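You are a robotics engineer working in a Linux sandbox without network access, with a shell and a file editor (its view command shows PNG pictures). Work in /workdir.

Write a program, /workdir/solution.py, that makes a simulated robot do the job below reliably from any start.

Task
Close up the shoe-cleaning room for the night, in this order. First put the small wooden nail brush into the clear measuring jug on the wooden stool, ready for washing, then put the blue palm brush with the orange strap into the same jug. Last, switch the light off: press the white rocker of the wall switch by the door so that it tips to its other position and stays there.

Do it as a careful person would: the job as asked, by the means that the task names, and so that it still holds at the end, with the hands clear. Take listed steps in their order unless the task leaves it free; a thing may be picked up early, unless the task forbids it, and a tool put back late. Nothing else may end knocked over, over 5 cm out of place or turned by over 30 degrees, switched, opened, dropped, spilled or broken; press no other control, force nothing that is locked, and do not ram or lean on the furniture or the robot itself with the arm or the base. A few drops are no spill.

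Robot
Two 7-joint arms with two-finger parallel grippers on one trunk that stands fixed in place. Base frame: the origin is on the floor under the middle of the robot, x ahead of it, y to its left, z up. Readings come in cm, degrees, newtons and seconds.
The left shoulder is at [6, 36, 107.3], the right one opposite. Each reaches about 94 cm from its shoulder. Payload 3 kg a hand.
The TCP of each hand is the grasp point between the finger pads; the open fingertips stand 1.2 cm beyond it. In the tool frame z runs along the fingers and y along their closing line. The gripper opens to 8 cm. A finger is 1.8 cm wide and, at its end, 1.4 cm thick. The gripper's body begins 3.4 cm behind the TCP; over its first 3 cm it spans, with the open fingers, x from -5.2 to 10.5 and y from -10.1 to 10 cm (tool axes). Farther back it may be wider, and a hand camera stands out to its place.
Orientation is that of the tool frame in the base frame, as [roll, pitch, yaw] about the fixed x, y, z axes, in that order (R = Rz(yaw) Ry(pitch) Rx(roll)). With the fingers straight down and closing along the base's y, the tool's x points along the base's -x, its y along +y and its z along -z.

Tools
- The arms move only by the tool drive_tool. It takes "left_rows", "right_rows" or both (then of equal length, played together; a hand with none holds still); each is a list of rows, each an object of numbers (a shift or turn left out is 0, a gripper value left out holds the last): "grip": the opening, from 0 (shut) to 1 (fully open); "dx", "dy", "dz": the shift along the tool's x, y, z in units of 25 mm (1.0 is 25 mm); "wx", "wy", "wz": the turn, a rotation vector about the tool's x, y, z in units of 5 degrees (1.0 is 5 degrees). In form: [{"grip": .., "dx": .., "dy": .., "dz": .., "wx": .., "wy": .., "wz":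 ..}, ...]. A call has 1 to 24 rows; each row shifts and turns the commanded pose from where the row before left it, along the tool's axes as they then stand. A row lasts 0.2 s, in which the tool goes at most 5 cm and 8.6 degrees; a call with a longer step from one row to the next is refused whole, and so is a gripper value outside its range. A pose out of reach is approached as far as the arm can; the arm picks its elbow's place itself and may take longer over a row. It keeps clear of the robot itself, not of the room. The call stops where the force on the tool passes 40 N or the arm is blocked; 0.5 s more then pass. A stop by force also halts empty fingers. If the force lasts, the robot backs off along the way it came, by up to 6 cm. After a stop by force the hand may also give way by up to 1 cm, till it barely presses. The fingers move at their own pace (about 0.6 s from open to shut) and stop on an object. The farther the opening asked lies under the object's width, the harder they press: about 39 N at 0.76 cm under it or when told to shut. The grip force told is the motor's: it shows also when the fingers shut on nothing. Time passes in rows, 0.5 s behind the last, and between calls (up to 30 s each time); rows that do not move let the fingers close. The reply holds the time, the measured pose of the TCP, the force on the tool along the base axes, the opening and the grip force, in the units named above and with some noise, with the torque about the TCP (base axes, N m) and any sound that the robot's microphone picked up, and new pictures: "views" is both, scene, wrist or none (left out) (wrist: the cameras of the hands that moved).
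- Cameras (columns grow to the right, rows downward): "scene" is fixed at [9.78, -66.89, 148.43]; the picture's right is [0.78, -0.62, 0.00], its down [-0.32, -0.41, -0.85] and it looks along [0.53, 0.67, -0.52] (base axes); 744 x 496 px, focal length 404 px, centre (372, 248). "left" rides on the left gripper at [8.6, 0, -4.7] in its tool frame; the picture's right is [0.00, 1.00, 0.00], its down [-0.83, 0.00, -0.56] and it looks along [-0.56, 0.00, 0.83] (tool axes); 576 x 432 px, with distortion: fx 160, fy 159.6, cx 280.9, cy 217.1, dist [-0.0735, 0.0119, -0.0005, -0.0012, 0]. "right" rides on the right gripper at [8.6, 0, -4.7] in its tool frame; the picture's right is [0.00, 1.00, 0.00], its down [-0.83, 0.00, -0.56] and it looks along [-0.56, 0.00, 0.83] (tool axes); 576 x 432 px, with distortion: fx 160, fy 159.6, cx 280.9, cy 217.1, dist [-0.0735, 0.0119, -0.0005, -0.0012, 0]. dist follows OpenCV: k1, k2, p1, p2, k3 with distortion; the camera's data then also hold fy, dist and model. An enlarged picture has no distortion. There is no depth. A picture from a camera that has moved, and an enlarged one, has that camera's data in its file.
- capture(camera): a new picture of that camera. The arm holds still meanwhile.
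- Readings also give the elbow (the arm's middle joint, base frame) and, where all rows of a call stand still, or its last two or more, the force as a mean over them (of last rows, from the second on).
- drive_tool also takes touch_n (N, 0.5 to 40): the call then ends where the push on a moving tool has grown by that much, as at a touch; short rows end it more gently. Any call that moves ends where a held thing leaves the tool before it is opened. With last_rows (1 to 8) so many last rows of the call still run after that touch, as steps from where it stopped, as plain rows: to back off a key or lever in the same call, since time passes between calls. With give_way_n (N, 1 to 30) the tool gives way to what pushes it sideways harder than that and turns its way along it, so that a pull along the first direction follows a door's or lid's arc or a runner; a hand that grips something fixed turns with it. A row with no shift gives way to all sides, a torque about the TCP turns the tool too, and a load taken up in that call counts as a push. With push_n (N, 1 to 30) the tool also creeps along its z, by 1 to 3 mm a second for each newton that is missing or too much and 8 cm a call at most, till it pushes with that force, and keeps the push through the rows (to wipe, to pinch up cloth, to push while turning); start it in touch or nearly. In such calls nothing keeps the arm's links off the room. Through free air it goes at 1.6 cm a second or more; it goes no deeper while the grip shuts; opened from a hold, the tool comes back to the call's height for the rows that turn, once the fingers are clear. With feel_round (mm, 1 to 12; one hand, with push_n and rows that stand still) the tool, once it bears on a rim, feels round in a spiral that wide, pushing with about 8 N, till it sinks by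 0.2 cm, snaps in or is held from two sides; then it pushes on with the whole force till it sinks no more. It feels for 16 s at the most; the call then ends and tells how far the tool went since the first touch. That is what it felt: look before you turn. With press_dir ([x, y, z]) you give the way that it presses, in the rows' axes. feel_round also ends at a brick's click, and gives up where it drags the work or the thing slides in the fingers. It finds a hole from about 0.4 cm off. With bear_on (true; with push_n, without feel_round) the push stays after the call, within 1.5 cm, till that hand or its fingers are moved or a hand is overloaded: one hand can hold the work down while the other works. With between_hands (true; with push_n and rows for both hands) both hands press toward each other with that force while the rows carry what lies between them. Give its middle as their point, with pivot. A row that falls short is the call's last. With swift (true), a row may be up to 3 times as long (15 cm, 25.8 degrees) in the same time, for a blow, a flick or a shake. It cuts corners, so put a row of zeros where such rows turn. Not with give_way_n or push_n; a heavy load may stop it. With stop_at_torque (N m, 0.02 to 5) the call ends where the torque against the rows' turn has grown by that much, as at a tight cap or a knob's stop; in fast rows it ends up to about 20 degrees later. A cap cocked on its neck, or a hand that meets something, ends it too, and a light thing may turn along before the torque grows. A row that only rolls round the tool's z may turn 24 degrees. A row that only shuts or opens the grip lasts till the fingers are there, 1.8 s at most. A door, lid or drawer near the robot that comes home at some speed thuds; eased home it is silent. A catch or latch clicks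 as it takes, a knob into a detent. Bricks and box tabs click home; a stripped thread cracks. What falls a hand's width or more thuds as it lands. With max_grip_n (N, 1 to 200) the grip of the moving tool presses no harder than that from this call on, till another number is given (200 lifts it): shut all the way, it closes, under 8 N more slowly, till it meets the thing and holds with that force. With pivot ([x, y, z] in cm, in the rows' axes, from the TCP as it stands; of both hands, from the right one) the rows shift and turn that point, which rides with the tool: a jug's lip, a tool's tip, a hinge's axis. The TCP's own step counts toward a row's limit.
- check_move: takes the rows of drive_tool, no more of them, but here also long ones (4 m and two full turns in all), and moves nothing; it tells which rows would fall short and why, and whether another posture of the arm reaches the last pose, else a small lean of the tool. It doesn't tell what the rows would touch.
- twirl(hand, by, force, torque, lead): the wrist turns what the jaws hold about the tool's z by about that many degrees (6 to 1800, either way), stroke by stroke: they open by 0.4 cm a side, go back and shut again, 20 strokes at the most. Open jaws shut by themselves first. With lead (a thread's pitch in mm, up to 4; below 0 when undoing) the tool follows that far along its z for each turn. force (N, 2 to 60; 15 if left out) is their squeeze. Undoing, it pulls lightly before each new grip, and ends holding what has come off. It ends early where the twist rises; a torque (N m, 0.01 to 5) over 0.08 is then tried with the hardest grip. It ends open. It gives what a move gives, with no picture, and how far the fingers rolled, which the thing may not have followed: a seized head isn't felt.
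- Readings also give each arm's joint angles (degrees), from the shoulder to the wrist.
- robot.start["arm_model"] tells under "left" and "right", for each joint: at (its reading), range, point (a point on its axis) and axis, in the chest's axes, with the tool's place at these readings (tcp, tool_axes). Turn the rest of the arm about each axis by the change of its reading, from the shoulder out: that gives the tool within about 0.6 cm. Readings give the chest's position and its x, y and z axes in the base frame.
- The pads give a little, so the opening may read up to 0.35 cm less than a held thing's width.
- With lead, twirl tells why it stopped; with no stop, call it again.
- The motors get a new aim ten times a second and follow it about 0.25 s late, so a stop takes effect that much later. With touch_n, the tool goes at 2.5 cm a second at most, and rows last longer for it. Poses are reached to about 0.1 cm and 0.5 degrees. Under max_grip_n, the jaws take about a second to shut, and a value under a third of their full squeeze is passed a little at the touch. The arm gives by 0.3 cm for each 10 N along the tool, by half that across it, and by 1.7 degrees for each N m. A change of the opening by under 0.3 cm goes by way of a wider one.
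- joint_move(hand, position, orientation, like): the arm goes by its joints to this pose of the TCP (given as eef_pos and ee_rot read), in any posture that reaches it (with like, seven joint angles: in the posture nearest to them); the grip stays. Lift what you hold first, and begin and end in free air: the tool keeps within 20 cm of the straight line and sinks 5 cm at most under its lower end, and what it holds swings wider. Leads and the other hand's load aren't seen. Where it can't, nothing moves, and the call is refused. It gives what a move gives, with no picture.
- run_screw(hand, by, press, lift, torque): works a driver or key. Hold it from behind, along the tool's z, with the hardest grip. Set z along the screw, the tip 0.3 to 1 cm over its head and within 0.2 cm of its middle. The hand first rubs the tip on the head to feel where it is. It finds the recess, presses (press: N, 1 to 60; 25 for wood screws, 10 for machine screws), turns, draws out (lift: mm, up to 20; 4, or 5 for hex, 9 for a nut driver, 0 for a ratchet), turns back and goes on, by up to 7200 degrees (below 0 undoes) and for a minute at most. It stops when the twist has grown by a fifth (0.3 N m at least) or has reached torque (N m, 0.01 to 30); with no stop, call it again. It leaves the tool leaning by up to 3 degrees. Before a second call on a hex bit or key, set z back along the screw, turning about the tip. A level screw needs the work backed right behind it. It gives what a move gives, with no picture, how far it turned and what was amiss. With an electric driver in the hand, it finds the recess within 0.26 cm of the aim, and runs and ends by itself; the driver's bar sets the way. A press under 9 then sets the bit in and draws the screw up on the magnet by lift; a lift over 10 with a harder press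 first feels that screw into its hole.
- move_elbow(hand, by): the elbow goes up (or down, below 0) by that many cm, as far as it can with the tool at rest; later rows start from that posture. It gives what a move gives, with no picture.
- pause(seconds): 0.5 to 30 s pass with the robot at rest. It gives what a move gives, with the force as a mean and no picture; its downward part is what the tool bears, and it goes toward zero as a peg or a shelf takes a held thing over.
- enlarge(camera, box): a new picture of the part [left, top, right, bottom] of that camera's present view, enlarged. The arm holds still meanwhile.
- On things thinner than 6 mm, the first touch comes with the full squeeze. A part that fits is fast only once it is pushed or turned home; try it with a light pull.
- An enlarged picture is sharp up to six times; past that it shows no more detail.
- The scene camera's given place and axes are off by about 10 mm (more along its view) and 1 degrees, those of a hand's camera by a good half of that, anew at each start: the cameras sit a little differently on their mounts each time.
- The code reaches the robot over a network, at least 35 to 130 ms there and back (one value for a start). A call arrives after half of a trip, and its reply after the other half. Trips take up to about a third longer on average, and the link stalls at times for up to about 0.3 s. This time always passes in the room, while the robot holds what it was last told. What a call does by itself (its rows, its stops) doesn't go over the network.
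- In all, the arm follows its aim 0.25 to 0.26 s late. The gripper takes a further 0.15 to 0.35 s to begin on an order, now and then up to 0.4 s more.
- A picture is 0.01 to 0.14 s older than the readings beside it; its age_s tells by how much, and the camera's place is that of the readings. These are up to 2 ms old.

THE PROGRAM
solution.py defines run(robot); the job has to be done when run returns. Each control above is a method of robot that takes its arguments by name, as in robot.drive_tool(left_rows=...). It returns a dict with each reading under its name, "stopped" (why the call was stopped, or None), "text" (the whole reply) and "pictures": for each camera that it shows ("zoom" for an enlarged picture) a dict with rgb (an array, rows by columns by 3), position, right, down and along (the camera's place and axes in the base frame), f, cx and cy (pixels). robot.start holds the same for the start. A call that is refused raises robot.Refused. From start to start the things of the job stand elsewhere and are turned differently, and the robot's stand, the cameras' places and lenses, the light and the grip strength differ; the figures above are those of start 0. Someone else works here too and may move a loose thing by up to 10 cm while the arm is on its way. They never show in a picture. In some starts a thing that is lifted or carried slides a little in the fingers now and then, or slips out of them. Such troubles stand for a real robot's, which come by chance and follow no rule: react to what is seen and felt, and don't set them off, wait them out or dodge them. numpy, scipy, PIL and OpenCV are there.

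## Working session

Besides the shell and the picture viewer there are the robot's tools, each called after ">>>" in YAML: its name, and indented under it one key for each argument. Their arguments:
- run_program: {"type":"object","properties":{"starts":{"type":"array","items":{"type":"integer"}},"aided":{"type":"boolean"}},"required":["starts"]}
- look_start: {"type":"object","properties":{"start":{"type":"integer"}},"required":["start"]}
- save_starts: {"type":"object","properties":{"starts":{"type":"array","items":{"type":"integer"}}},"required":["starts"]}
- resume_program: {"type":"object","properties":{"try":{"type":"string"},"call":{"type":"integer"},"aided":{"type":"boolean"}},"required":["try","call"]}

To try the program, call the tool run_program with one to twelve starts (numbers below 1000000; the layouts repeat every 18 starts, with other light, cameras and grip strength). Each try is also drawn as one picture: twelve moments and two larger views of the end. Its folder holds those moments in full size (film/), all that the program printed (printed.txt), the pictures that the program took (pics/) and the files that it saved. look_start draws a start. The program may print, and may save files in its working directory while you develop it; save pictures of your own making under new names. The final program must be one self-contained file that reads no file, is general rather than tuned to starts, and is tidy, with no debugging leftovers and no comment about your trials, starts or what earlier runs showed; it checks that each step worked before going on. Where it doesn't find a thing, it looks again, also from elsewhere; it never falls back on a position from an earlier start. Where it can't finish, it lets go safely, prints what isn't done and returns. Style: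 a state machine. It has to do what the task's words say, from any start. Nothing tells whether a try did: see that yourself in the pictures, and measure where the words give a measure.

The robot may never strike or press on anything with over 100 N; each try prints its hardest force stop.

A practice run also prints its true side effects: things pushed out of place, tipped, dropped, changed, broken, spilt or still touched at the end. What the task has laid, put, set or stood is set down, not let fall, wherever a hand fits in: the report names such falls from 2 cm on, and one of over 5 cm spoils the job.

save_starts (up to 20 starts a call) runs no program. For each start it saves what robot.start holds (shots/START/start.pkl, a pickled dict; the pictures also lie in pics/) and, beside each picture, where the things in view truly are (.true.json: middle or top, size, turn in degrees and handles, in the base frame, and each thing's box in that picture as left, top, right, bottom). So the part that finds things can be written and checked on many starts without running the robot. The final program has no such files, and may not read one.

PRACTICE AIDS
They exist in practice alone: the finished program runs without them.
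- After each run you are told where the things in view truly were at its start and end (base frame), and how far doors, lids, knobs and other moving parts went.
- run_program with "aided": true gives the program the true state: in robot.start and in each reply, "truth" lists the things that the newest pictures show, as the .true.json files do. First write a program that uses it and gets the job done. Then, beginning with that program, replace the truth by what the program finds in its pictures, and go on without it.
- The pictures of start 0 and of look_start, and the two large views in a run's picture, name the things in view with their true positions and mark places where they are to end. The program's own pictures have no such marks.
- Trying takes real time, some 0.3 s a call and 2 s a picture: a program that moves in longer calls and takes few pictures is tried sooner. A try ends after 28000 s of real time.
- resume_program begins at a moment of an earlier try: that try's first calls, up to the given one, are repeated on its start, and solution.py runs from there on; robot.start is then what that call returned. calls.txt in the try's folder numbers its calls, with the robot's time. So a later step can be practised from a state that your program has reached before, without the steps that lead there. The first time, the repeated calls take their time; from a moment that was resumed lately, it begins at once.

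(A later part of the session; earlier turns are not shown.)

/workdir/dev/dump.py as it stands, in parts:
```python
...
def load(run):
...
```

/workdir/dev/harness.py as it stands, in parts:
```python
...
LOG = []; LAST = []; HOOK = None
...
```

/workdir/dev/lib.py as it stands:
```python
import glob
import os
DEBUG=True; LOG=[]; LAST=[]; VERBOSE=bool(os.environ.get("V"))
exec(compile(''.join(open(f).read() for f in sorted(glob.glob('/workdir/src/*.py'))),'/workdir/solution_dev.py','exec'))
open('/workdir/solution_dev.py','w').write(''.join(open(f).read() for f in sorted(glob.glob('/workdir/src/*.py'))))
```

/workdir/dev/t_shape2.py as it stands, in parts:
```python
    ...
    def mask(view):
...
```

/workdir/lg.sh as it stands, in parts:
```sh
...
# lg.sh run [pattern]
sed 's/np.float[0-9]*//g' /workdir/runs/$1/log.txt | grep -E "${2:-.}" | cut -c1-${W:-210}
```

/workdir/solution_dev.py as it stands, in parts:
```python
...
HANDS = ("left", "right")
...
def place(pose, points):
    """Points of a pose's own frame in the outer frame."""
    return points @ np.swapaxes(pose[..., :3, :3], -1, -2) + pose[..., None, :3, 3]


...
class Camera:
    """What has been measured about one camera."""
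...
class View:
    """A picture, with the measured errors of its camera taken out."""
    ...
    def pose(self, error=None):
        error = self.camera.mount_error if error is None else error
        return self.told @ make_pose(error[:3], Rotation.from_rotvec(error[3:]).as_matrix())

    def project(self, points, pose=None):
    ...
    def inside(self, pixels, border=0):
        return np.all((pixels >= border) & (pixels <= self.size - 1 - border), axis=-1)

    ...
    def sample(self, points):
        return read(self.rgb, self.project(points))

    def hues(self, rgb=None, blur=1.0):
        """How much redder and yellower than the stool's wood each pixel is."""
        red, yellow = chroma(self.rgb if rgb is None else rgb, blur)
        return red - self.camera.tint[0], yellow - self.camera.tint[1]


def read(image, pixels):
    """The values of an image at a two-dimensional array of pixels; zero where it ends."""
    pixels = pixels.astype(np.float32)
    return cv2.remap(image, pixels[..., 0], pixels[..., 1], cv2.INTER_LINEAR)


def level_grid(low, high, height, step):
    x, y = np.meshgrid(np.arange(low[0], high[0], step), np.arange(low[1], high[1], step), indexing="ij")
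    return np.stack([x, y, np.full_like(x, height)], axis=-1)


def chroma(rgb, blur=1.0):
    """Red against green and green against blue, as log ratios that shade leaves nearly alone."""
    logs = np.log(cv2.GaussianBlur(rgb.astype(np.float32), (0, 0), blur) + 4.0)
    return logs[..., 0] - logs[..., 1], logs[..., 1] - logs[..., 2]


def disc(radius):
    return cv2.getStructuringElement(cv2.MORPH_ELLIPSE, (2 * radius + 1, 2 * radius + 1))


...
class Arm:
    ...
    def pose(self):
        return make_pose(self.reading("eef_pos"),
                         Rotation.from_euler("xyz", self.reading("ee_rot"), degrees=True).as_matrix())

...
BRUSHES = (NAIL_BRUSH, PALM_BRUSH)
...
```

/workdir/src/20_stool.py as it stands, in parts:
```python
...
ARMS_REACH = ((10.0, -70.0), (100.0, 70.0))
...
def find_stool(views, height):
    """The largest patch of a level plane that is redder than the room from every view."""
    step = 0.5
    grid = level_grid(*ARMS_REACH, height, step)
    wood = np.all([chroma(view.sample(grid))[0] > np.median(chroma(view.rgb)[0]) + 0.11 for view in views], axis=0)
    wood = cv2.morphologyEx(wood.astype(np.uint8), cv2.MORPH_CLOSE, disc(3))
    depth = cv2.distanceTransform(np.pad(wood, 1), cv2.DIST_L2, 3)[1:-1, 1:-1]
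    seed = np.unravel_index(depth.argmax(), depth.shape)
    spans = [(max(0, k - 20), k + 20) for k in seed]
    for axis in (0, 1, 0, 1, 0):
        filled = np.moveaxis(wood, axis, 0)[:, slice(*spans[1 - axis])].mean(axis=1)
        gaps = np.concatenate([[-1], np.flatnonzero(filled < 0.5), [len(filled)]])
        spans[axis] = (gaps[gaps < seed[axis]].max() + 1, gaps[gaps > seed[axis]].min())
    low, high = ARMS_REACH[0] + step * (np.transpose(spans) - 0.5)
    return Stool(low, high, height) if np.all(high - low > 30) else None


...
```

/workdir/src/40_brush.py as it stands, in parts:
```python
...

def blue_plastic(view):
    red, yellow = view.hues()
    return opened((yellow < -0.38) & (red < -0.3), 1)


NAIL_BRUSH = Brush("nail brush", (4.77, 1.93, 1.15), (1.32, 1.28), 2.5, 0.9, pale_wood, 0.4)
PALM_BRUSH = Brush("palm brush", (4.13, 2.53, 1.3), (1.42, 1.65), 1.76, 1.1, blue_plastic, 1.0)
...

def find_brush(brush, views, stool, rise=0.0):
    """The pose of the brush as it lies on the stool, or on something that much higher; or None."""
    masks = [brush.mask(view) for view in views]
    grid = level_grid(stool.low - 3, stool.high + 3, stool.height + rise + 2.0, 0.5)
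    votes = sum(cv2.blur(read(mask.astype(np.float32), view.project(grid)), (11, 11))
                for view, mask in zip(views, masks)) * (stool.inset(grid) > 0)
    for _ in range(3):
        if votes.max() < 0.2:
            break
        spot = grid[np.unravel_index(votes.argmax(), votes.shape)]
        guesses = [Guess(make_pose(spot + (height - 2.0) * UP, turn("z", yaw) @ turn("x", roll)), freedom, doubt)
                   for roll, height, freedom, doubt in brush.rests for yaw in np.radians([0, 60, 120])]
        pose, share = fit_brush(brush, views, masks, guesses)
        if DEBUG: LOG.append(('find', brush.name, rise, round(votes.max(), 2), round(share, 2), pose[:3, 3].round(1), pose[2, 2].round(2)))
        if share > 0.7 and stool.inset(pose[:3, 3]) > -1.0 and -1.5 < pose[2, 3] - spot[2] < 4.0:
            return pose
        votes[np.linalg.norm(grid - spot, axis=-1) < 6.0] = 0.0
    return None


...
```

View /tmp/a.png

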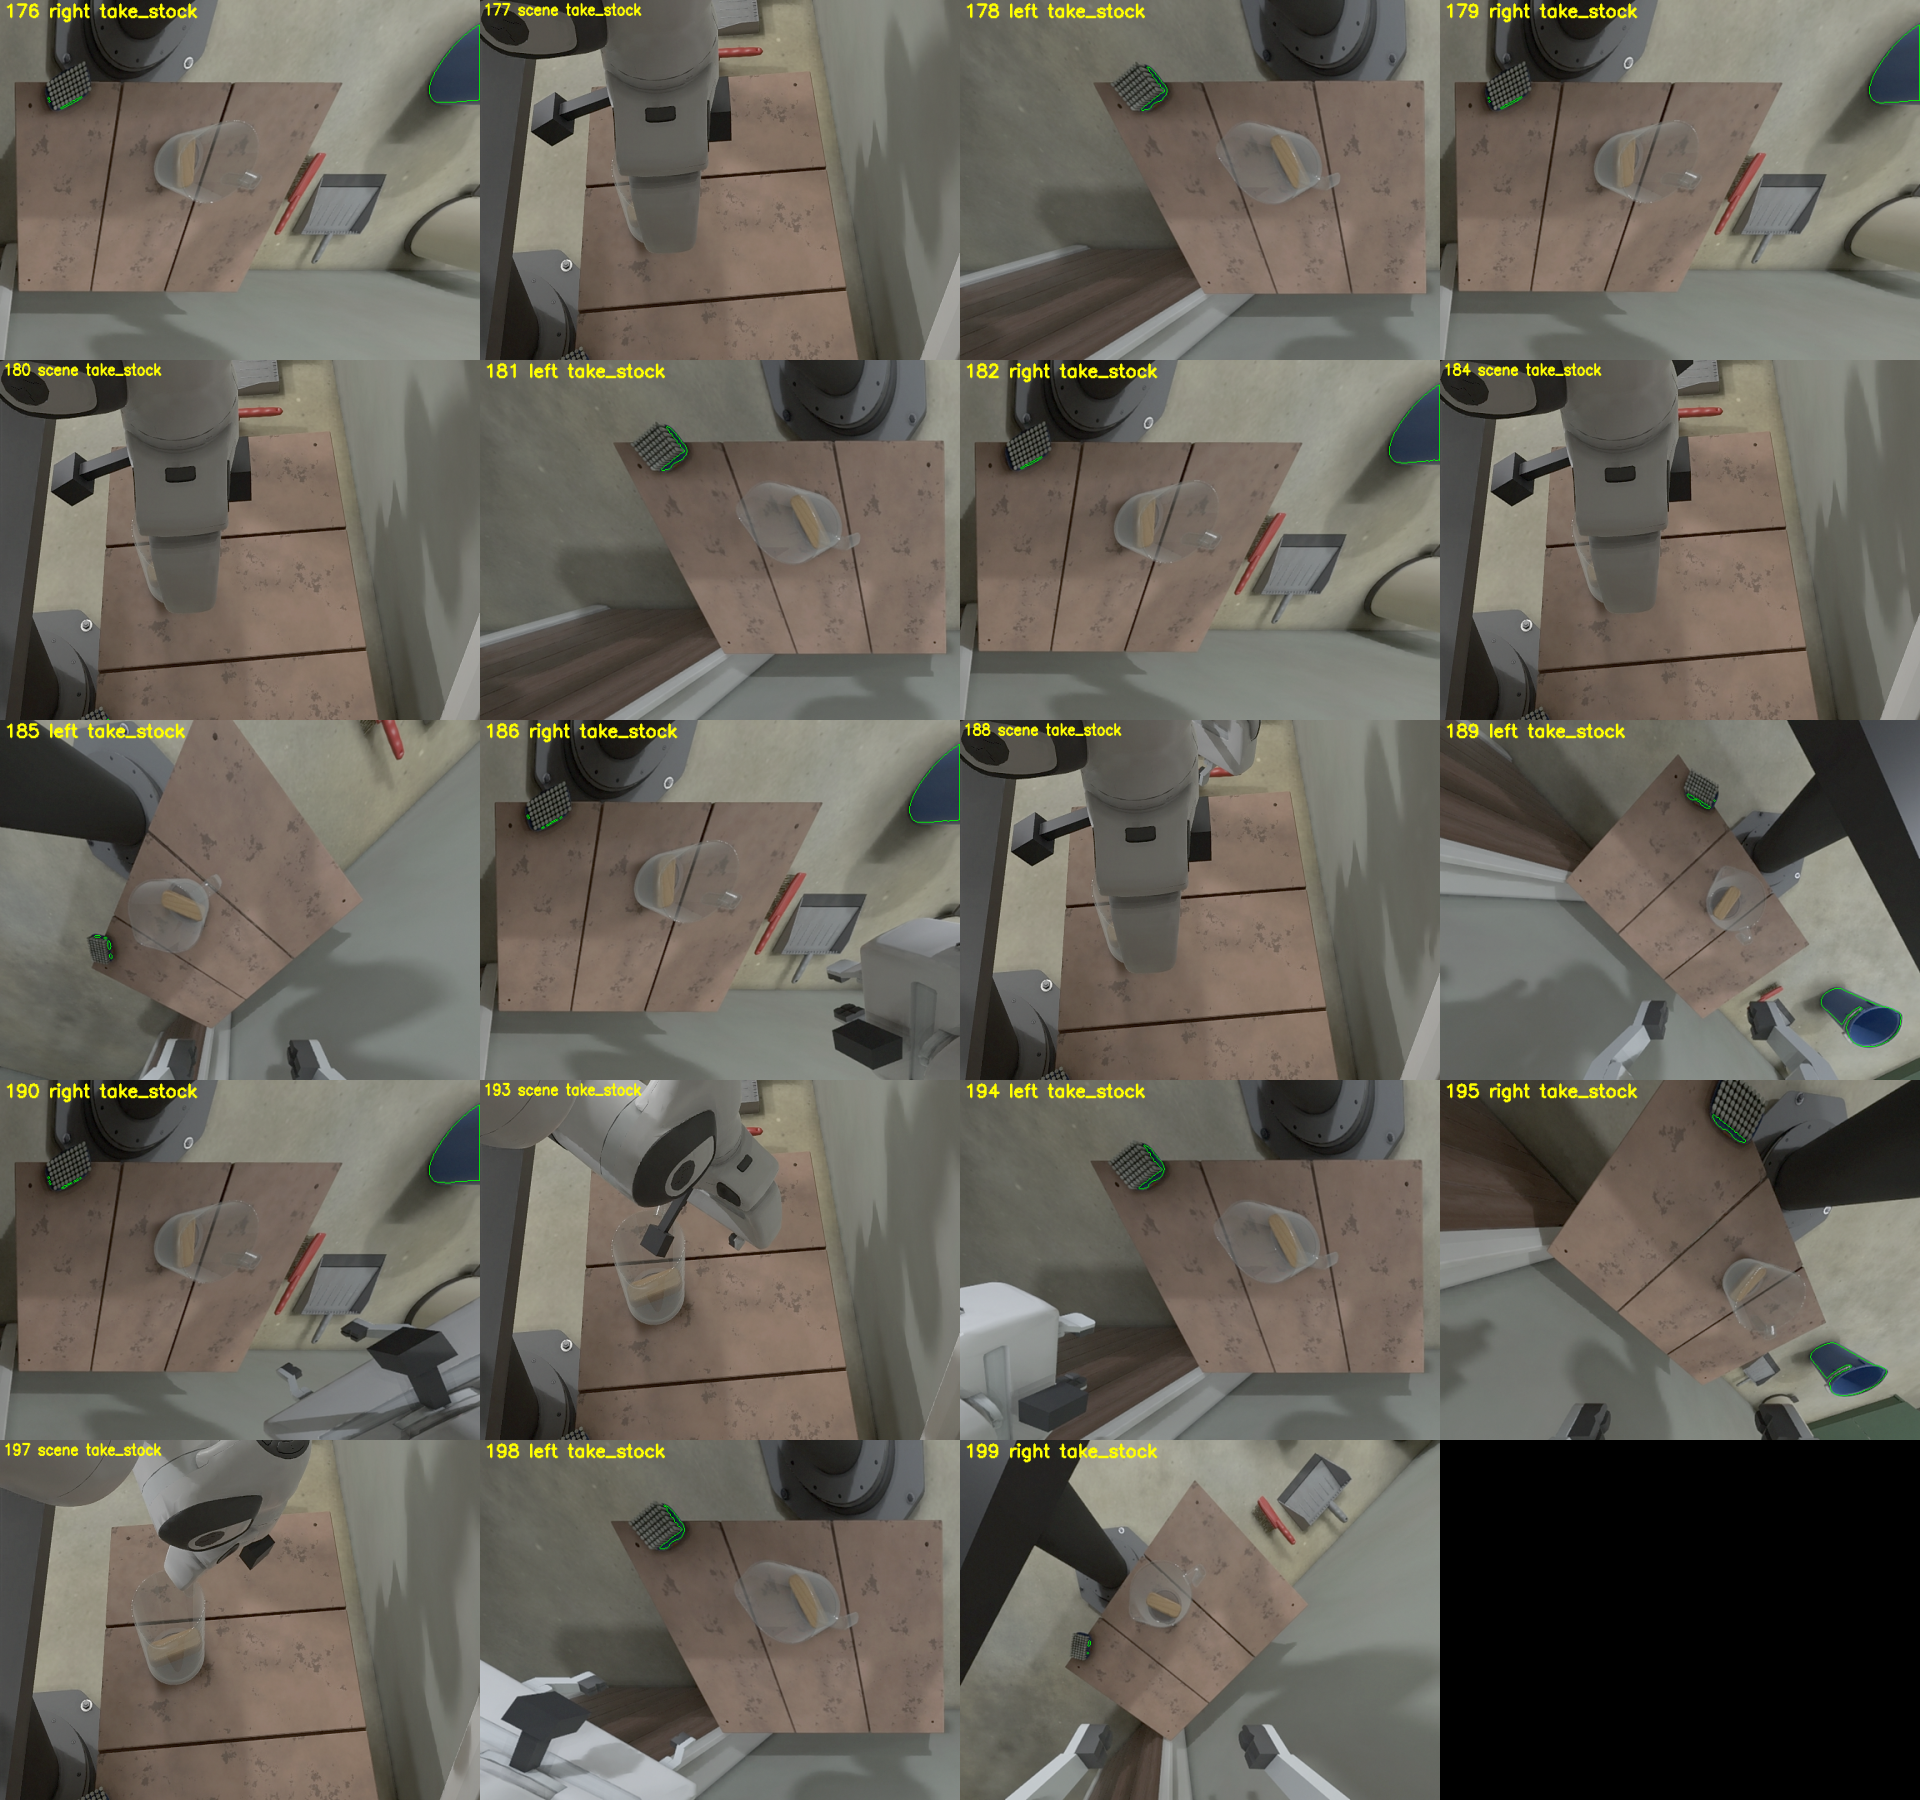

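```bash
cd /workdir; cp -r src dev/src_v2; python - <<'E'
import re
def sub(f,a,b):
    s=open(f).read(); assert s.count(a)==1,(f,a,s.count(a)); open(f,'w').write(s.replace(a,b))
sub('src/20_stool.py','''        filled = np.moveaxis(wood, axis, 0)[:, slice(*spans[1 - axis])].mean(axis=1)
        gaps = np.concatenate([[-1], np.flatnonzero(filled < 0.5), [len(filled)]])
        spans[axis] = (gaps[gaps < seed[axis]].max() + 1, gaps[gaps > seed[axis]].min())
''','''        filled = np.moveaxis(wood, axis, 0)[:, slice(*spans[1 - axis])].mean(axis=1)
        gain = np.append(0.0, np.cumsum(filled - 0.4))
        spans[axis] = (gain[:seed[axis] + 1].argmin(), seed[axis] + gain[seed[axis]:].argmax())
''')
sub('src/20_stool.py','''"""The largest patch of a level plane that is redder than the room from every view."""''','''"""The rectangle of a level plane that is mostly redder than the room, from every view."""''')
E
cd dev; cat > t_stool.py <<'E'
import lib,pickle,glob,numpy as np,dump,os
from lib import *
for s in sorted(map(int,os.listdir('/workdir/shots'))):
    st=pickle.load(open(f'/workdir/shots/{s}/start.pkl','rb'))
    S=find_stool([View(Camera(),st['pictures'][c]) for c in HANDS],50.)
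    print(s,S and (S.low.tolist(),(S.high-S.low).tolist()),end='; ')
print()
for f in sorted(glob.glob('/workdir/runs/*/dump.pkl')):
    r=f.split('/')[-2]
    try: d=dump.load(r)
    except Exception as e: continue
    vs=[x['view'] for x in d['shots'][:2]]
    for v in vs: v.camera=Camera()
    S=find_stool(vs,50.); print(r,S and (S.low.tolist(),(S.high-S.low).tolist()))
E
python t_stool.py
```

```text
0 ([34.75, -34.75], [44.0, 62.0]); 1 ([32.75, -32.25], [44.5, 62.0]); 2 ([32.75, -34.25], [43.5, 62.5]); 3 ([38.75, -36.25], [44.0, 63.0]); 4 ([26.25, -34.75], [44.5, 63.0]); 5 ([22.25, -38.25], [44.0, 62.5]); 6 ([23.25, -33.25], [44.5, 63.0]); 7 ([37.25, -29.25], [44.5, 62.0]); 8 ([28.75, -34.75], [44.5, 62.5]); 9 ([27.75, -39.25], [44.0, 63.0]); 10 ([38.25, -30.25], [43.5, 63.0]); 11 ([20.25, -28.75], [43.5, 61.5]); 12 ([19.75, -37.25], [43.5, 60.0]); 13 ([24.25, -37.75], [42.5, 61.5]); 14 ([28.25, -30.25], [43.0, 62.0]); 15 ([23.75, -34.75], [44.0, 62.0]); 16 ([31.75, -34.25], [44.0, 63.5]); 17 ([28.75, -38.25], [44.0, 62.0]); 
010_start4 ([26.75, -33.75], [43.5, 62.0])
011_start0 ([34.75, -34.75], [43.5, 62.0])
011_start11 ([20.25, -27.75], [43.0, 60.5])
011_start12 ([20.25, -37.25], [42.5, 60.0])
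011_start14 ([28.75, -29.25], [42.5, 60.5])
011_start17 ([28.75, -37.75], [44.0, 61.0])
011_start7 ([37.75, -28.75], [43.5, 61.0])
012_start1 ([32.75, -31.75], [44.0, 61.5])
012_start2 ([32.75, -33.75], [43.0, 61.5])
013_start15 ([23.75, -33.25], [43.5, 60.5])
013_start2 ([32.75, -33.75], [43.0, 61.5])
013_start5 ([22.25, -37.75], [44.0, 61.5])
013_start6 ([23.25, -32.25], [44.0, 61.5])
```

>>> save_starts:
  starts: [18,19,20,21,22,23,24,25,26,27,28,29,30,31,32,33,34,35]

```text
shots/18: start.pkl, pics/000_scene.true.json, pics/000_right.true.json, pics/000_left.true.json
shots/19: start.pkl, pics/000_scene.true.json, pics/000_right.true.json, pics/000_left.true.json
shots/20: start.pkl, pics/000_scene.true.json, pics/000_right.true.json, pics/000_left.true.json
shots/21: start.pkl, pics/000_scene.true.json, pics/000_right.true.json, pics/000_left.true.json
shots/22: start.pkl, pics/000_scene.true.json, pics/000_right.true.json, pics/000_left.true.json
shots/23: start.pkl, pics/000_scene.true.json, pics/000_right.true.json, pics/000_left.true.json
shots/24: start.pkl, pics/000_scene.true.json, pics/000_right.true.json, pics/000_left.true.json
shots/25: start.pkl, pics/000_scene.true.json, pics/000_right.true.json, pics/000_left.true.json
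shots/26: start.pkl, pics/000_scene.true.json, pics/000_right.true.json, pics/000_left.true.json
shots/27: start.pkl, pics/000_scene.true.json, pics/000_right.true.json, pics/000_left.true.json
shots/28: start.pkl, pics/000_scene.true.json, pics/000_right.true.json, pics/000_left.true.json
shots/29: start.pkl, pics/000_scene.true.json, pics/000_right.true.json, pics/000_left.true.json
shots/30: start.pkl, pics/000_scene.true.json, pics/000_right.true.json, pics/000_left.true.json
shots/31: start.pkl, pics/000_scene.true.json, pics/000_right.true.json, pics/000_left.true.json
shots/32: start.pkl, pics/000_scene.true.json, pics/000_right.true.json, pics/000_left.true.json
shots/33: start.pkl, pics/000_scene.true.json, pics/000_right.true.json, pics/000_left.true.json
shots/34: start.pkl, pics/000_scene.true.json, pics/000_right.true.json, pics/000_left.true.json
shots/35: start.pkl, pics/000_scene.true.json, pics/000_right.true.json, pics/000_left.true.json
```

>>> save_starts:
  starts: [36,37,38,39,40,41,42,43,44,45,46,47,48,49,50,51,52,53,54,55]

```text
shots/36: start.pkl, pics/000_scene.true.json, pics/000_right.true.json, pics/000_left.true.json
shots/37: start.pkl, pics/000_scene.true.json, pics/000_right.true.json, pics/000_left.true.json
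shots/38: start.pkl, pics/000_scene.true.json, pics/000_right.true.json, pics/000_left.true.json
shots/39: start.pkl, pics/000_scene.true.json, pics/000_right.true.json, pics/000_left.true.json
shots/40: start.pkl, pics/000_scene.true.json, pics/000_right.true.json, pics/000_left.true.json
shots/41: start.pkl, pics/000_scene.true.json, pics/000_right.true.json, pics/000_left.true.json
shots/42: start.pkl, pics/000_scene.true.json, pics/000_right.true.json, pics/000_left.true.json
shots/43: start.pkl, pics/000_scene.true.json, pics/000_right.true.json, pics/000_left.true.json
shots/44: start.pkl, pics/000_scene.true.json, pics/000_right.true.json, pics/000_left.true.json
shots/45: start.pkl, pics/000_scene.true.json, pics/000_right.true.json, pics/000_left.true.json
shots/46: start.pkl, pics/000_scene.true.json, pics/000_right.true.json, pics/000_left.true.json
shots/47: start.pkl, pics/000_scene.true.json, pics/000_right.true.json, pics/000_left.true.json
shots/48: start.pkl, pics/000_scene.true.json, pics/000_right.true.json, pics/000_left.true.json
shots/49: start.pkl, pics/000_scene.true.json, pics/000_right.true.json, pics/000_left.true.json
shots/50: start.pkl, pics/000_scene.true.json, pics/000_right.true.json, pics/000_left.true.json
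shots/51: start.pkl, pics/000_scene.true.json, pics/000_right.true.json, pics/000_left.true.json
shots/52: start.pkl, pics/000_scene.true.json, pics/000_right.true.json, pics/000_left.true.json
shots/53: start.pkl, pics/000_scene.true.json, pics/000_right.true.json, pics/000_left.true.json
shots/54: start.pkl, pics/000_scene.true.json, pics/000_right.true.json, pics/000_left.true.json
shots/55: start.pkl, pics/000_scene.true.json, pics/000_right.true.json, pics/000_left.true.json
```

>>> save_starts:
  starts: [56,57,58,59,60,61,62,63,64,65,66,67,68,69,70,71]

```text
shots/56: start.pkl, pics/000_scene.true.json, pics/000_right.true.json, pics/000_left.true.json
shots/57: start.pkl, pics/000_scene.true.json, pics/000_right.true.json, pics/000_left.true.json
shots/58: start.pkl, pics/000_scene.true.json, pics/000_right.true.json, pics/000_left.true.json
shots/59: start.pkl, pics/000_scene.true.json, pics/000_right.true.json, pics/000_left.true.json
shots/60: start.pkl, pics/000_scene.true.json, pics/000_right.true.json, pics/000_left.true.json
shots/61: start.pkl, pics/000_scene.true.json, pics/000_right.true.json, pics/000_left.true.json
shots/62: start.pkl, pics/000_scene.true.json, pics/000_right.true.json, pics/000_left.true.json
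shots/63: start.pkl, pics/000_scene.true.json, pics/000_right.true.json, pics/000_left.true.json
shots/64: start.pkl, pics/000_scene.true.json, pics/000_right.true.json, pics/000_left.true.json
shots/65: start.pkl, pics/000_scene.true.json, pics/000_right.true.json, pics/000_left.true.json
shots/66: start.pkl, pics/000_scene.true.json, pics/000_right.true.json, pics/000_left.true.json
shots/67: start.pkl, pics/000_scene.true.json, pics/000_right.true.json, pics/000_left.true.json
shots/68: start.pkl, pics/000_scene.true.json, pics/000_right.true.json, pics/000_left.true.json
shots/69: start.pkl, pics/000_scene.true.json, pics/000_right.true.json, pics/000_left.true.json
shots/70: start.pkl, pics/000_scene.true.json, pics/000_right.true.json, pics/000_left.true.json
shots/71: start.pkl, pics/000_scene.true.json, pics/000_right.true.json, pics/000_left.true.json
```

```bash
cd /workdir/dev; cat > t_stool2.py <<'E'
import lib,pickle,glob,numpy as np,dump,os,json
from lib import *
for l in range(18):
    out=[]
    for s in range(l,400,18):
        if not os.path.exists(f'/workdir/shots/{s}'): continue
        st=pickle.load(open(f'/workdir/shots/{s}/start.pkl','rb'))
        S=find_stool([View(Camera(),st['pictures'][c]) for c in HANDS],50.)
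        T={t['name']:t for f in glob.glob(f'/workdir/shots/{s}/pics/*.true.json') for t in [v for v in json.load(open(f)).values() if isinstance(v,list)][0]}
        out.append(f"{S.low[0]:.0f},{S.low[1]:.0f} {S.high[0]-S.low[0]:.0f}x{S.high[1]-S.low[1]:.0f} n{T['nail brush']['centre'][:2]}" if S else 'None')
    print(l,' | '.join(out))
E
python t_stool2.py
```

```text
0 35,-35 44x62 n[52.1, -20.2] | 34,-33 44x62 n[52.1, -20.2] | 35,-35 44x62 n[52.1, -20.2] | 34,-33 43x62 n[52.1, -20.2]
1 33,-32 44x62 n[48.0, -13.4] | 33,-32 43x60 n[48.0, -13.4] | 34,-33 42x62 n[48.0, -13.4] | 34,-34 44x62 n[48.0, -13.4]
2 33,-34 44x62 n[37.6, 3.6] | 32,-42 44x70 n[37.6, 3.6] | 32,-34 44x62 n[37.6, 3.6] | 33,-42 43x71 n[37.6, 3.6]
3 39,-36 44x63 n[46.6, -29.2] | 39,-36 43x62 n[46.6, -29.2] | 37,-35 44x62 n[46.6, -29.2] | 40,-36 44x63 n[46.6, -29.2]
4 26,-35 44x63 n[47.7, -22.0] | 27,-35 44x63 n[47.7, -22.0] | 27,-35 44x62 n[47.7, -22.0] | 26,-33 44x62 n[47.7, -22.0]
5 22,-38 44x62 n[42.5, -27.0] | 22,-39 44x62 n[42.5, -27.0] | 22,-39 44x62 n[42.5, -27.0] | 22,-39 44x60 n[42.5, -27.0]
6 23,-33 44x63 n[51.0, -9.4] | 23,-33 44x62 n[51.0, -9.4] | 24,-34 44x61 n[51.0, -9.4] | 23,-33 44x62 n[51.0, -9.4]
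7 37,-29 44x62 n[72.5, -19.9] | 38,-29 44x62 n[72.5, -19.9] | 37,-28 43x62 n[72.5, -19.9] | 37,-28 42x63 n[72.5, -19.9]
8 29,-35 44x62 n[53.1, -23.9] | 30,-34 44x62 n[53.1, -23.9] | 30,-35 44x62 n[53.1, -23.9] | 30,-34 44x62 n[53.1, -23.9]
9 28,-39 44x63 n[45.2, -32.8] | 29,-39 44x62 n[45.2, -32.8] | 28,-39 44x62 n[45.2, -32.8] | 28,-38 44x62 n[45.2, -32.8]
10 38,-30 44x63 n[61.0, -10.2] | 37,-30 44x62 n[61.0, -10.2] | 38,-30 43x64 n[61.0, -10.2] | 38,-29 42x62 n[61.0, -10.2]
11 20,-29 44x62 n[45.6, -20.4] | 20,-28 44x60 n[45.6, -20.4] | 21,-29 44x61 n[45.6, -20.4] | 20,-28 44x61 n[45.6, -20.4]
12 20,-37 44x60 n[28.1, -11.1] | 19,-39 45x62 n[28.1, -11.1] | 19,-37 44x61 n[28.1, -11.1] | 19,-38 44x62 n[28.1, -11.1]
13 24,-38 42x62 n[38.3, -28.3] | 23,-38 44x62 n[38.3, -28.3] | 23,-39 44x62 n[38.3, -28.3] | 24,-38 44x62 n[38.3, -28.3]
14 28,-30 43x62 n[52.5, -21.7] | 27,-30 44x62 n[52.5, -21.7] | 28,-29 44x61 n[52.5, -21.7] | 28,-29 44x60 n[52.5, -21.7]
15 24,-35 44x62 n[47.2, -16.7] | 24,-35 44x62 n[47.2, -16.7] | 25,-34 44x63 n[47.2, -16.7] | 25,-35 44x62 n[47.2, -16.7]
16 32,-34 44x64 n[53.0, -17.5] | 32,-34 44x60 n[53.0, -17.5] | 31,-34 44x63 n[53.0, -17.5] | 32,-35 44x62 n[53.0, -17.5]
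17 29,-38 44x62 n[39.4, -22.3] | 29,-39 44x62 n[39.4, -22.3] | 29,-41 44x63 n[39.4, -22.3] | 28,-39 44x62 n[39.4, -22.3]
```

```bash
cd /workdir/dev; grep -n "gain" ../src/20_stool.py; cat > t_stool3.py <<'E'
import lib,pickle,sys,numpy as np,dump
from lib import *
ims=[]
for s in map(int,sys.argv[1:]):
    st=pickle.load(open(f'/workdir/shots/{s}/start.pkl','rb'))
    views=[View(Camera(),st['pictures'][c]) for c in HANDS]
    grid = level_grid(*ARMS_REACH, 50., .5)
    row=[v.sample(grid) for v in views]
    m=[chroma(v.sample(grid))[0] - np.median(chroma(v.rgb)[0]) for v in views]
    row+=[np.dstack([np.clip(x*800,0,255)]*3).astype(np.uint8) for x in m]
    row.append(np.dstack([255*np.all([x>0.11 for x in m],axis=0)]*3).astype(np.uint8))
    ims.append(np.hstack(row))
cv2.imwrite('/tmp/a.png',np.vstack(ims)[...,::-1])
E
python t_stool3.py 20 56 53 15
```

```text
34:        gain = np.append(0.0, np.cumsum(filled - 0.4))
35:        spans[axis] = (gain[:seed[axis] + 1].argmin(), seed[axis] + gain[seed[axis]:].argmax())
```

View /tmp/a.png

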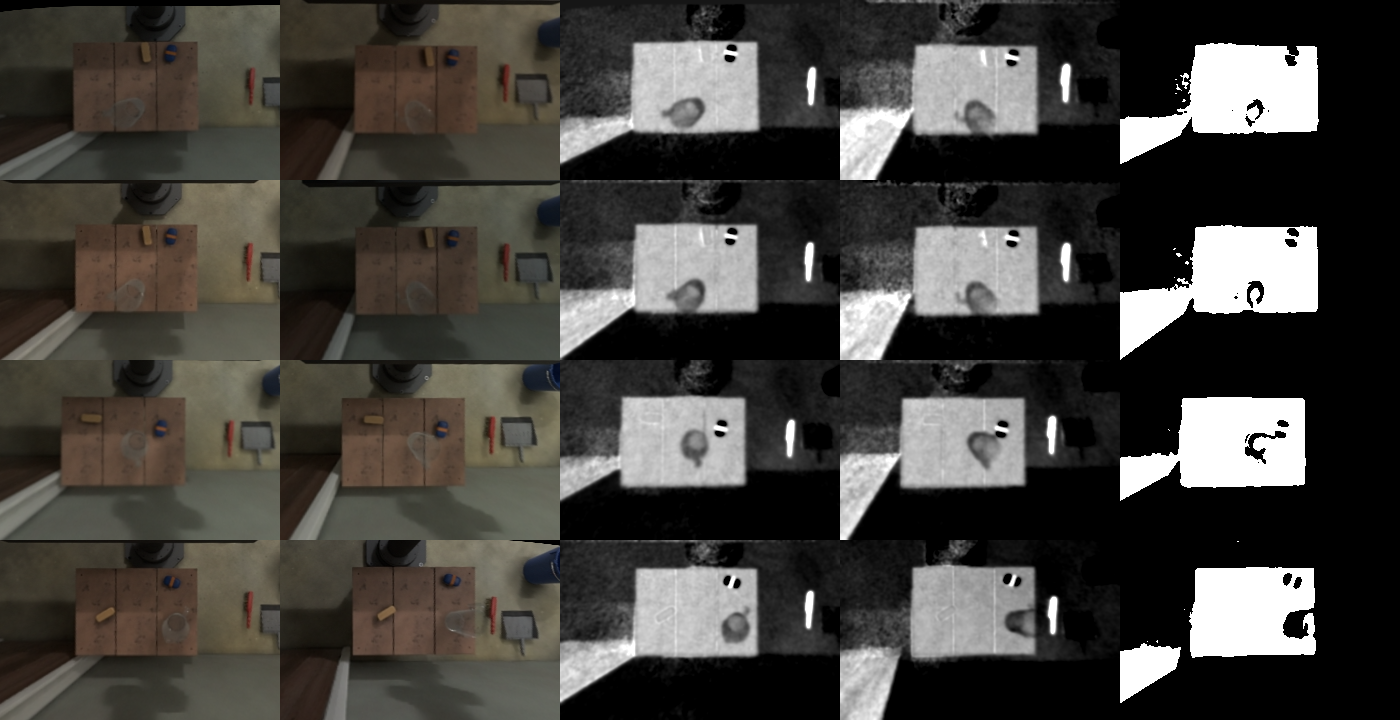

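```bash
cd /workdir; cat > dev/ed.py <<'E'
def sub(f,a,b):
    f='/workdir/src/'+f
    s=open(f).read(); assert s.count(a)==1,(f,a,s.count(a)); open(f,'w').write(s.replace(a,b))
E
cd dev; python - <<'E'
from ed import sub
sub('20_stool.py','''    wood = np.all([chroma(view.sample(grid))[0] > np.median(chroma(view.rgb)[0]) + 0.11 for view in views], axis=0)
    wood = cv2.morphologyEx(wood.astype(np.uint8), cv2.MORPH_CLOSE, disc(3))
    depth = cv2.distanceTransform(np.pad(wood, 1), cv2.DIST_L2, 3)[1:-1, 1:-1]
    seed = np.unravel_index(depth.argmax(), depth.shape)
''','''    wood = np.all([chroma(view.sample(grid))[0] > np.median(chroma(view.rgb)[0]) + 0.11 for view in views], axis=0)
    cover = cv2.blur(wood.astype(np.float32), (71, 71), borderType=cv2.BORDER_CONSTANT)
    seed = np.unravel_index(cover.argmax(), cover.shape)
''')
sub('20_stool.py','filled - 0.4','filled - 0.5')
E
python t_stool2.py | sed 's/ n\[[^]]*\]//g'; python t_stool.py | tail -13
```

```text
0 35,-35 44x62 | 34,-33 44x62 | 35,-35 44x62 | 34,-32 43x62
1 33,-32 44x62 | 33,-31 42x60 | 34,-32 42x61 | 34,-34 44x62
2 33,-34 44x62 | 33,-35 44x64 | 32,-33 44x62 | 33,-34 43x62
3 39,-36 44x62 | 39,-36 43x62 | 37,-35 44x62 | 40,-36 44x63
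4 26,-34 44x62 | 27,-35 44x62 | 27,-34 44x62 | 26,-33 44x62
5 22,-38 44x62 | 23,-38 43x60 | 23,-38 43x62 | 22,-38 43x60
6 23,-32 44x62 | 23,-32 43x62 | 24,-33 44x60 | 23,-33 44x62
7 37,-29 44x62 | 38,-28 44x62 | 38,-27 42x62 | 37,-28 42x62
8 29,-34 44x62 | 30,-34 44x62 | 30,-35 44x62 | 30,-33 44x62
9 28,-39 44x62 | 29,-38 44x62 | 28,-39 44x62 | 28,-38 44x62
10 38,-30 44x62 | 37,-29 43x62 | 38,-30 43x63 | 38,-29 42x62
11 20,-28 44x60 | 20,-28 44x60 | 21,-29 44x61 | 20,-28 43x60
12 20,-37 43x60 | 19,-38 44x61 | 19,-37 44x61 | 19,-38 44x62
13 25,-37 42x61 | 23,-38 44x62 | 23,-38 44x62 | 24,-38 44x62
14 28,-30 43x62 | 28,-30 44x62 | 29,-29 43x61 | 28,-29 43x60
15 24,-34 44x61 | 24,-34 44x62 | 25,-34 44x62 | 25,-34 44x62
16 32,-34 44x62 | 32,-34 43x60 | 31,-33 44x62 | 32,-34 44x62
17 29,-38 44x62 | 29,-39 44x62 | 29,-40 44x62 | 28,-39 44x62
010_start4 ([26.75, -33.75], [43.5, 62.0])
011_start0 ([34.75, -34.75], [43.5, 62.0])
011_start11 ([20.25, -27.25], [43.0, 60.0])
011_start12 ([20.25, -36.75], [42.5, 59.5])
011_start14 ([28.75, -29.25], [42.5, 60.5])
011_start17 ([29.25, -37.75], [43.0, 61.0])
011_start7 ([37.75, -28.25], [43.0, 60.5])
012_start1 ([32.75, -31.75], [44.0, 61.5])
012_start2 ([32.75, -33.25], [43.0, 61.0])
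013_start15 ([23.75, -33.25], [43.5, 60.0])
013_start2 ([32.75, -33.25], [43.0, 61.0])
013_start5 ([22.25, -37.25], [43.5, 61.0])
013_start6 ([23.25, -31.75], [44.0, 61.0])
```

```bash
cd /workdir/dev; cat > t_find.py <<'E'
# statistics of find_brush candidates in all take_stock / check_jug looks
import lib,glob,sys,numpy as np,dump
from lib import *
N={NAIL_BRUSH:'nail brush',PALM_BRUSH:'blue palm brush'}
def groups(d,states):
    g=[]
    for x in d['shots']:
        if x['state'] not in states: continue
        if g and (x['cam']=='scene' or x['call']!=g[-1]['call']+1): yield g; g=[]
        g.append(x)
    if g: yield g
if __name__=='__main__':
  for f in sorted(glob.glob('/workdir/runs/*/dump.pkl')):
    r=f.split('/')[-2]
    if len(sys.argv)>1 and not any(r.startswith(a) for a in sys.argv[1:]): continue
    d=dump.load(r); seen=set()
    for g in groups(d,('take_stock',)):
        T={}
        for x in g: T.update(x['T'])
        key=str([(T.get(n) or {}).get('centre') for n in N.values()])+str([x['view'].told[:3,3].round(-1) for x in g])
        if key in seen: continue
        seen.add(key); vs=[x['view'] for x in g]
        for b in BRUSHES:
            t=T.get(N[b]); 
            if not t: continue
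            c=np.array(t['centre']); j=np.array(T['measuring jug']['centre'])
            # brightness of the back against the stool
            rel=[]
            for v in vs:
                m=b.mask(v)>0; p=v.project(c); yy,xx=np.nonzero(m); near=np.hypot(xx-p[0],yy-p[1])<5*v.focal[0]/np.linalg.norm(v.told[:3,3]-c)
                wood=np.median(v.sample(level_grid(d['S'].low+3,d['S'].high-3,50.,1.))[...,1][v.inside(v.project(level_grid(d['S'].low+3,d['S'].high-3,50.,1.)))])
                rel.append(round(float(np.percentile(v.rgb[yy[near],xx[near],1],20)/wood),2) if near.sum()>30 else None)
            LOG.clear(); p=find_brush(b,vs,d['S'])
            print(r,g[0]['call'],b.name[:4],'injug' if np.linalg.norm((c-j)[:2])<4 else 'out  ',t['tilt'],'->',None if p is None else round(np.linalg.norm(p[:2,3]-c[:2]),1),rel if b is NAIL_BRUSH else '',[l[3:5]+l[7:] for l in LOG])
E
python - <<'E'
from ed import sub
sub('40_brush.py','''def blue_plastic(view):''','''def bare_stool(view):
    red, yellow = view.hues()
    return ((np.abs(red) < 0.05) & (np.abs(yellow) < 0.07)).astype(np.uint8)


def blue_plastic(view):''')
sub('40_brush.py','''def find_brush(brush, views, stool, rise=0.0):''','''def seen_through(brush, views, pose):
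    """The largest share of a brush at this pose in whose place one of the views shows the bare stool."""
    core = place(pose, level_grid(-0.75 * brush.half, 0.76 * brush.half, 0.0, 0.25))
    return max(read(bare_stool(view), view.project(core)).mean() for view in views)


def find_brush(brush, views, stool, rise=0.0):''')
sub('40_brush.py','''pose[:3, 3].round(1), pose[2, 2].round(2)))''','''pose[:3, 3].round(1), pose[2, 2].round(2), round(seen_through(brush, views, pose), 2)))''')
E
python t_find.py 2>&1 | sed 's/np.float[0-9]*//g; s/[()]//g' > /tmp/find.txt; grep -c . /tmp/find.txt; grep nail /tmp/find.txt | cut -c1-170
```

```text
138
010_start4 27 nail out   0 -> 0.1 [1.0, 1.32, 1.33] [2.31, 1.0, 0.0]
010_start4 57 nail out   0 -> 0.1 [0.62, 1.0, 1.02] [2.26, 1.0, 0.0]
010_start4 104 nail injug 0 -> None [1.03, 1.05, 0.94] [1.73, 0.5, 0.0, 0.51, 0.67, 0.01]
010_start4 159 nail injug 0 -> None [None, 0.83, None] []
011_start0 27 nail out   0 -> 0.2 [1.23, 1.33, 1.3] [2.21, 1.0, 0.0]
011_start0 75 nail injug 0 -> None [1.0, None, 1.15] [0.71, 0.58, 0.05, 0.34, 0.31, 0.04, 0.21, 0.33, 0.22]
011_start0 123 nail injug 0 -> None [0.66, None, None] [0.34, 0.31, 0.0]
011_start11 27 nail out   0 -> 0.1 [1.19, 1.36, 1.34] [2.27, 1.0, 0.0]
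011_start11 74 nail injug 0 -> None [1.16, 1.3, 1.24] [1.36, 0.53, 0.0, 0.49, 0.53, 0.0]
011_start11 121 nail injug 0 -> None [None, None, None] []
011_start12 27 nail out   0 -> 0.1 [0.77, 0.79, 0.76] [2.0, 1.0, 0.0]
011_start12 102 nail injug 0 -> None [1.41, 1.4, 1.24] [1.31, 0.56, 0.0, 0.33, 0.56, 0.0, 0.32, 0.56, 0.0]
011_start12 150 nail injug 0 -> None [None, None, 1.06] []
011_start14 27 nail out   0 -> 0.2 [1.24, 1.34, 1.29] [2.2, 1.0, 0.0]
011_start14 74 nail injug 0 -> None [1.0, 1.05, 0.97] [1.32, 0.53, 0.0, 0.33, 0.53, 0.0]
011_start14 129 nail injug 0 -> None [None, None, None] []
011_start17 27 nail out   0 -> 0.1 [0.96, 0.99, 0.98] [2.11, 1.0, 0.0]
011_start17 74 nail injug 0 -> 0.1 [1.18, 1.32, 1.22] [1.15, 0.72, 0.0]
011_start17 122 nail injug 0 -> None [0.68, None, None] []
011_start7 27 nail out   0 -> 0.4 [1.13, 1.16, 1.12] [2.53, 1.0, 0.0]
011_start7 60 nail out   0 -> 0.4 [1.12, 1.17, 1.11] [2.51, 1.0, 0.0]
011_start7 93 nail out   0 -> 0.4 [1.13, 1.16, 1.12] [2.51, 1.0, 0.0]
011_start7 141 nail injug 0 -> None [None, None, 0.92] [0.45, 0.53, 0.14, 0.36, 0.47, 0.18, 0.23, 0.22, 0.92]
011_start7 148 nail injug 0 -> None [None, 0.89, 0.91] [0.46, 0.47, 0.0, 0.35, 0.67, 0.0, 0.34, 0.28, 0.03]
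011_start7 226 nail injug 0 -> None [None, None, None] [0.4, 0.28, 0.47]
012_start1 27 nail out   0 -> 0.1 [0.76, 1.32, 1.32] [2.33, 1.0, 0.0]
012_start1 49 nail out   0 -> 0.1 [0.69, 1.19, 1.25] [2.31, 1.0, 0.0]
012_start1 71 nail out   0 -> 0.1 [0.7, 1.31, 1.3] [2.33, 1.0, 0.0]
012_start1 92 nail out   0 -> 0.1 [0.7, 1.31, 1.32] [2.31, 1.0, 0.0]
012_start1 114 nail out   0 -> 0.1 [0.72, 1.3, 1.32] [2.31, 1.0, 0.0]
012_start2 27 nail out   0 -> 0.1 [1.07, 1.11, 0.82] [2.35, 1.0, 0.0]
012_start2 51 nail out   0 -> 0.0 [1.1, 1.11, 0.86] [2.33, 1.0, 0.0]
012_start2 73 nail out   77 -> 0.7 [1.06, 1.11, 0.45] [1.5, 1.0, 0.0]
012_start2 95 nail out   77 -> 0.7 [1.06, 1.1, 0.43] [1.52, 1.0, 0.0]
012_start2 117 nail out   77 -> 0.7 [1.07, 1.09, 0.44] [1.53, 1.0, 0.0]
013_start15 27 nail out   0 -> 0.0 [1.27, 1.41, 1.41] [2.23, 1.0, 0.0]
013_start15 78 nail injug 0 -> 51.4 [1.06, 1.11, 1.03] [1.87, 0.67, 0.01, 0.34, 0.31, 0.08, 0.29, 0.83, 0.51]
013_start15 128 nail injug 0 -> None [0.46, 0.51, None] [0.3, 0.47, 0.0, 0.28, 0.42, 0.48, 0.26, 0.5, 0.03]
013_start15 171 nail injug 0 -> None [0.45, 0.38, None] [0.44, 0.61, 0.47, 0.36, 0.53, 0.04, 0.3, 0.42, 0.01]
013_start2 27 nail out   0 -> 0.0 [1.09, 1.11, 0.8] [2.36, 1.0, 0.0]
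013_start2 82 nail out   0 -> 0.0 [1.18, 1.21, 1.19] [2.33, 1.0, 0.0]
013_start2 105 nail out   0 -> 0.0 [1.38, 1.38, 1.36] [2.33, 1.0, 0.0]
013_start2 155 nail injug 80 -> None [1.04, None, 0.9] [0.37, 0.44, 0.0, 0.31, 0.56, 0.0, 0.22, 0.36, 1.0]
013_start2 189 nail injug 80 -> None [None, None, 0.87] [0.27, 0.47, 0.01, 0.26, 0.56, 0.0, 0.2, 0.36, 1.0]
013_start2 212 nail injug 80 -> None [1.06, None, 0.88] [0.42, 0.39, 0.0, 0.32, 0.56, 0.0, 0.21, 0.36, 1.0]
013_start2 262 nail injug 76 -> None [None, None, 0.52] [0.27, 0.5, 0.0, 0.21, 0.42, 0.14, 0.2, 0.36, 1.0]
013_start5 27 nail out   0 -> 0.0 [0.91, 1.04, 0.99] [2.23, 1.0, 0.0]
013_start5 61 nail out   0 -> 0.1 [1.21, 1.42, 1.31] [1.81, 1.0, 0.0]
013_start5 84 nail out   0 -> 0.1 [1.22, 1.37, 1.31] [1.69, 1.0, 0.0]
013_start5 136 nail injug 0 -> None [1.18, 1.31, 1.16] [1.45, 0.61, 0.0, 0.31, 0.67, 0.91]
013_start5 171 nail injug 0 -> None [1.21, 1.33, 1.18] [1.45, 0.61, 0.0, 0.26, 0.56, 0.57]
013_start5 194 nail injug 0 -> None [1.21, 1.34, 1.19] [1.44, 0.61, 0.01, 0.24, 0.58, 0.92]
013_start5 228 nail injug 0 -> None [1.21, 1.34, 1.18] [1.45, 0.61, 0.0, 0.32, 0.58, 0.98]
013_start5 279 nail injug 0 -> None [0.7, None, None] [0.27, 0.81, 0.87]
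013_start6 27 nail out   0 -> 0.1 [1.3, 1.3, 1.3] [2.27, 1.0, 0.0]
013_start6 62 nail out   0 -> 0.0 [0.73, 1.14, 1.03] [1.8, 1.0, 0.0]
013_start6 86 nail out   0 -> 0.1 [1.19, 1.37, 1.24] [2.25, 1.0, 0.0]
013_start6 139 nail injug 0 -> None [None, 1.03, 1.09] [0.88, 0.53, 0.0]
013_start6 174 nail injug 0 -> None [None, 1.04, 1.1] [0.88, 0.5, 0.0]
013_start6 184 nail injug 0 -> None [None, 1.01, 1.09] [1.04, 0.69, 0.0, 0.25, 0.69, 0.0]
013_start6 188 nail injug 0 -> None [None, 1.0, 1.1] [1.03, 0.56, 0.0, 0.29, 0.61, 0.0]
013_start6 193 nail injug 0 -> None [0.68, 1.02, None] [0.63, 0.47, 0.0]
013_start6 197 nail injug 0 -> 0.0 [0.69, 1.05, 1.0] [1.31, 0.72, 0.01]
013_start6 381 nail injug 0 -> None [None, 0.97, 1.05] [1.05, 0.67, 0.0, 0.24, 0.67, 0.0]
013_start6 455 nail injug 0 -> None [None, 0.86, 0.88] [0.9, 0.47, 0.0]
013_start6 465 nail injug 0 -> None [None, 0.98, 1.04] [1.03, 0.69, 0.0, 0.24, 0.69, 0.0]
013_start6 469 nail injug 0 -> None [None, 0.96, 1.05] [1.04, 0.69, 0.0, 0.28, 0.69, 0.0, 0.22, 0.31, 0.16]
013_start6 474 nail injug 0 -> None [0.84, 0.87, 0.85] [0.97, 0.44, 0.0]
013_start6 478 nail injug 0 -> 0.1 [0.82, 0.86, 0.82] [1.37, 0.81, 0.0]
```

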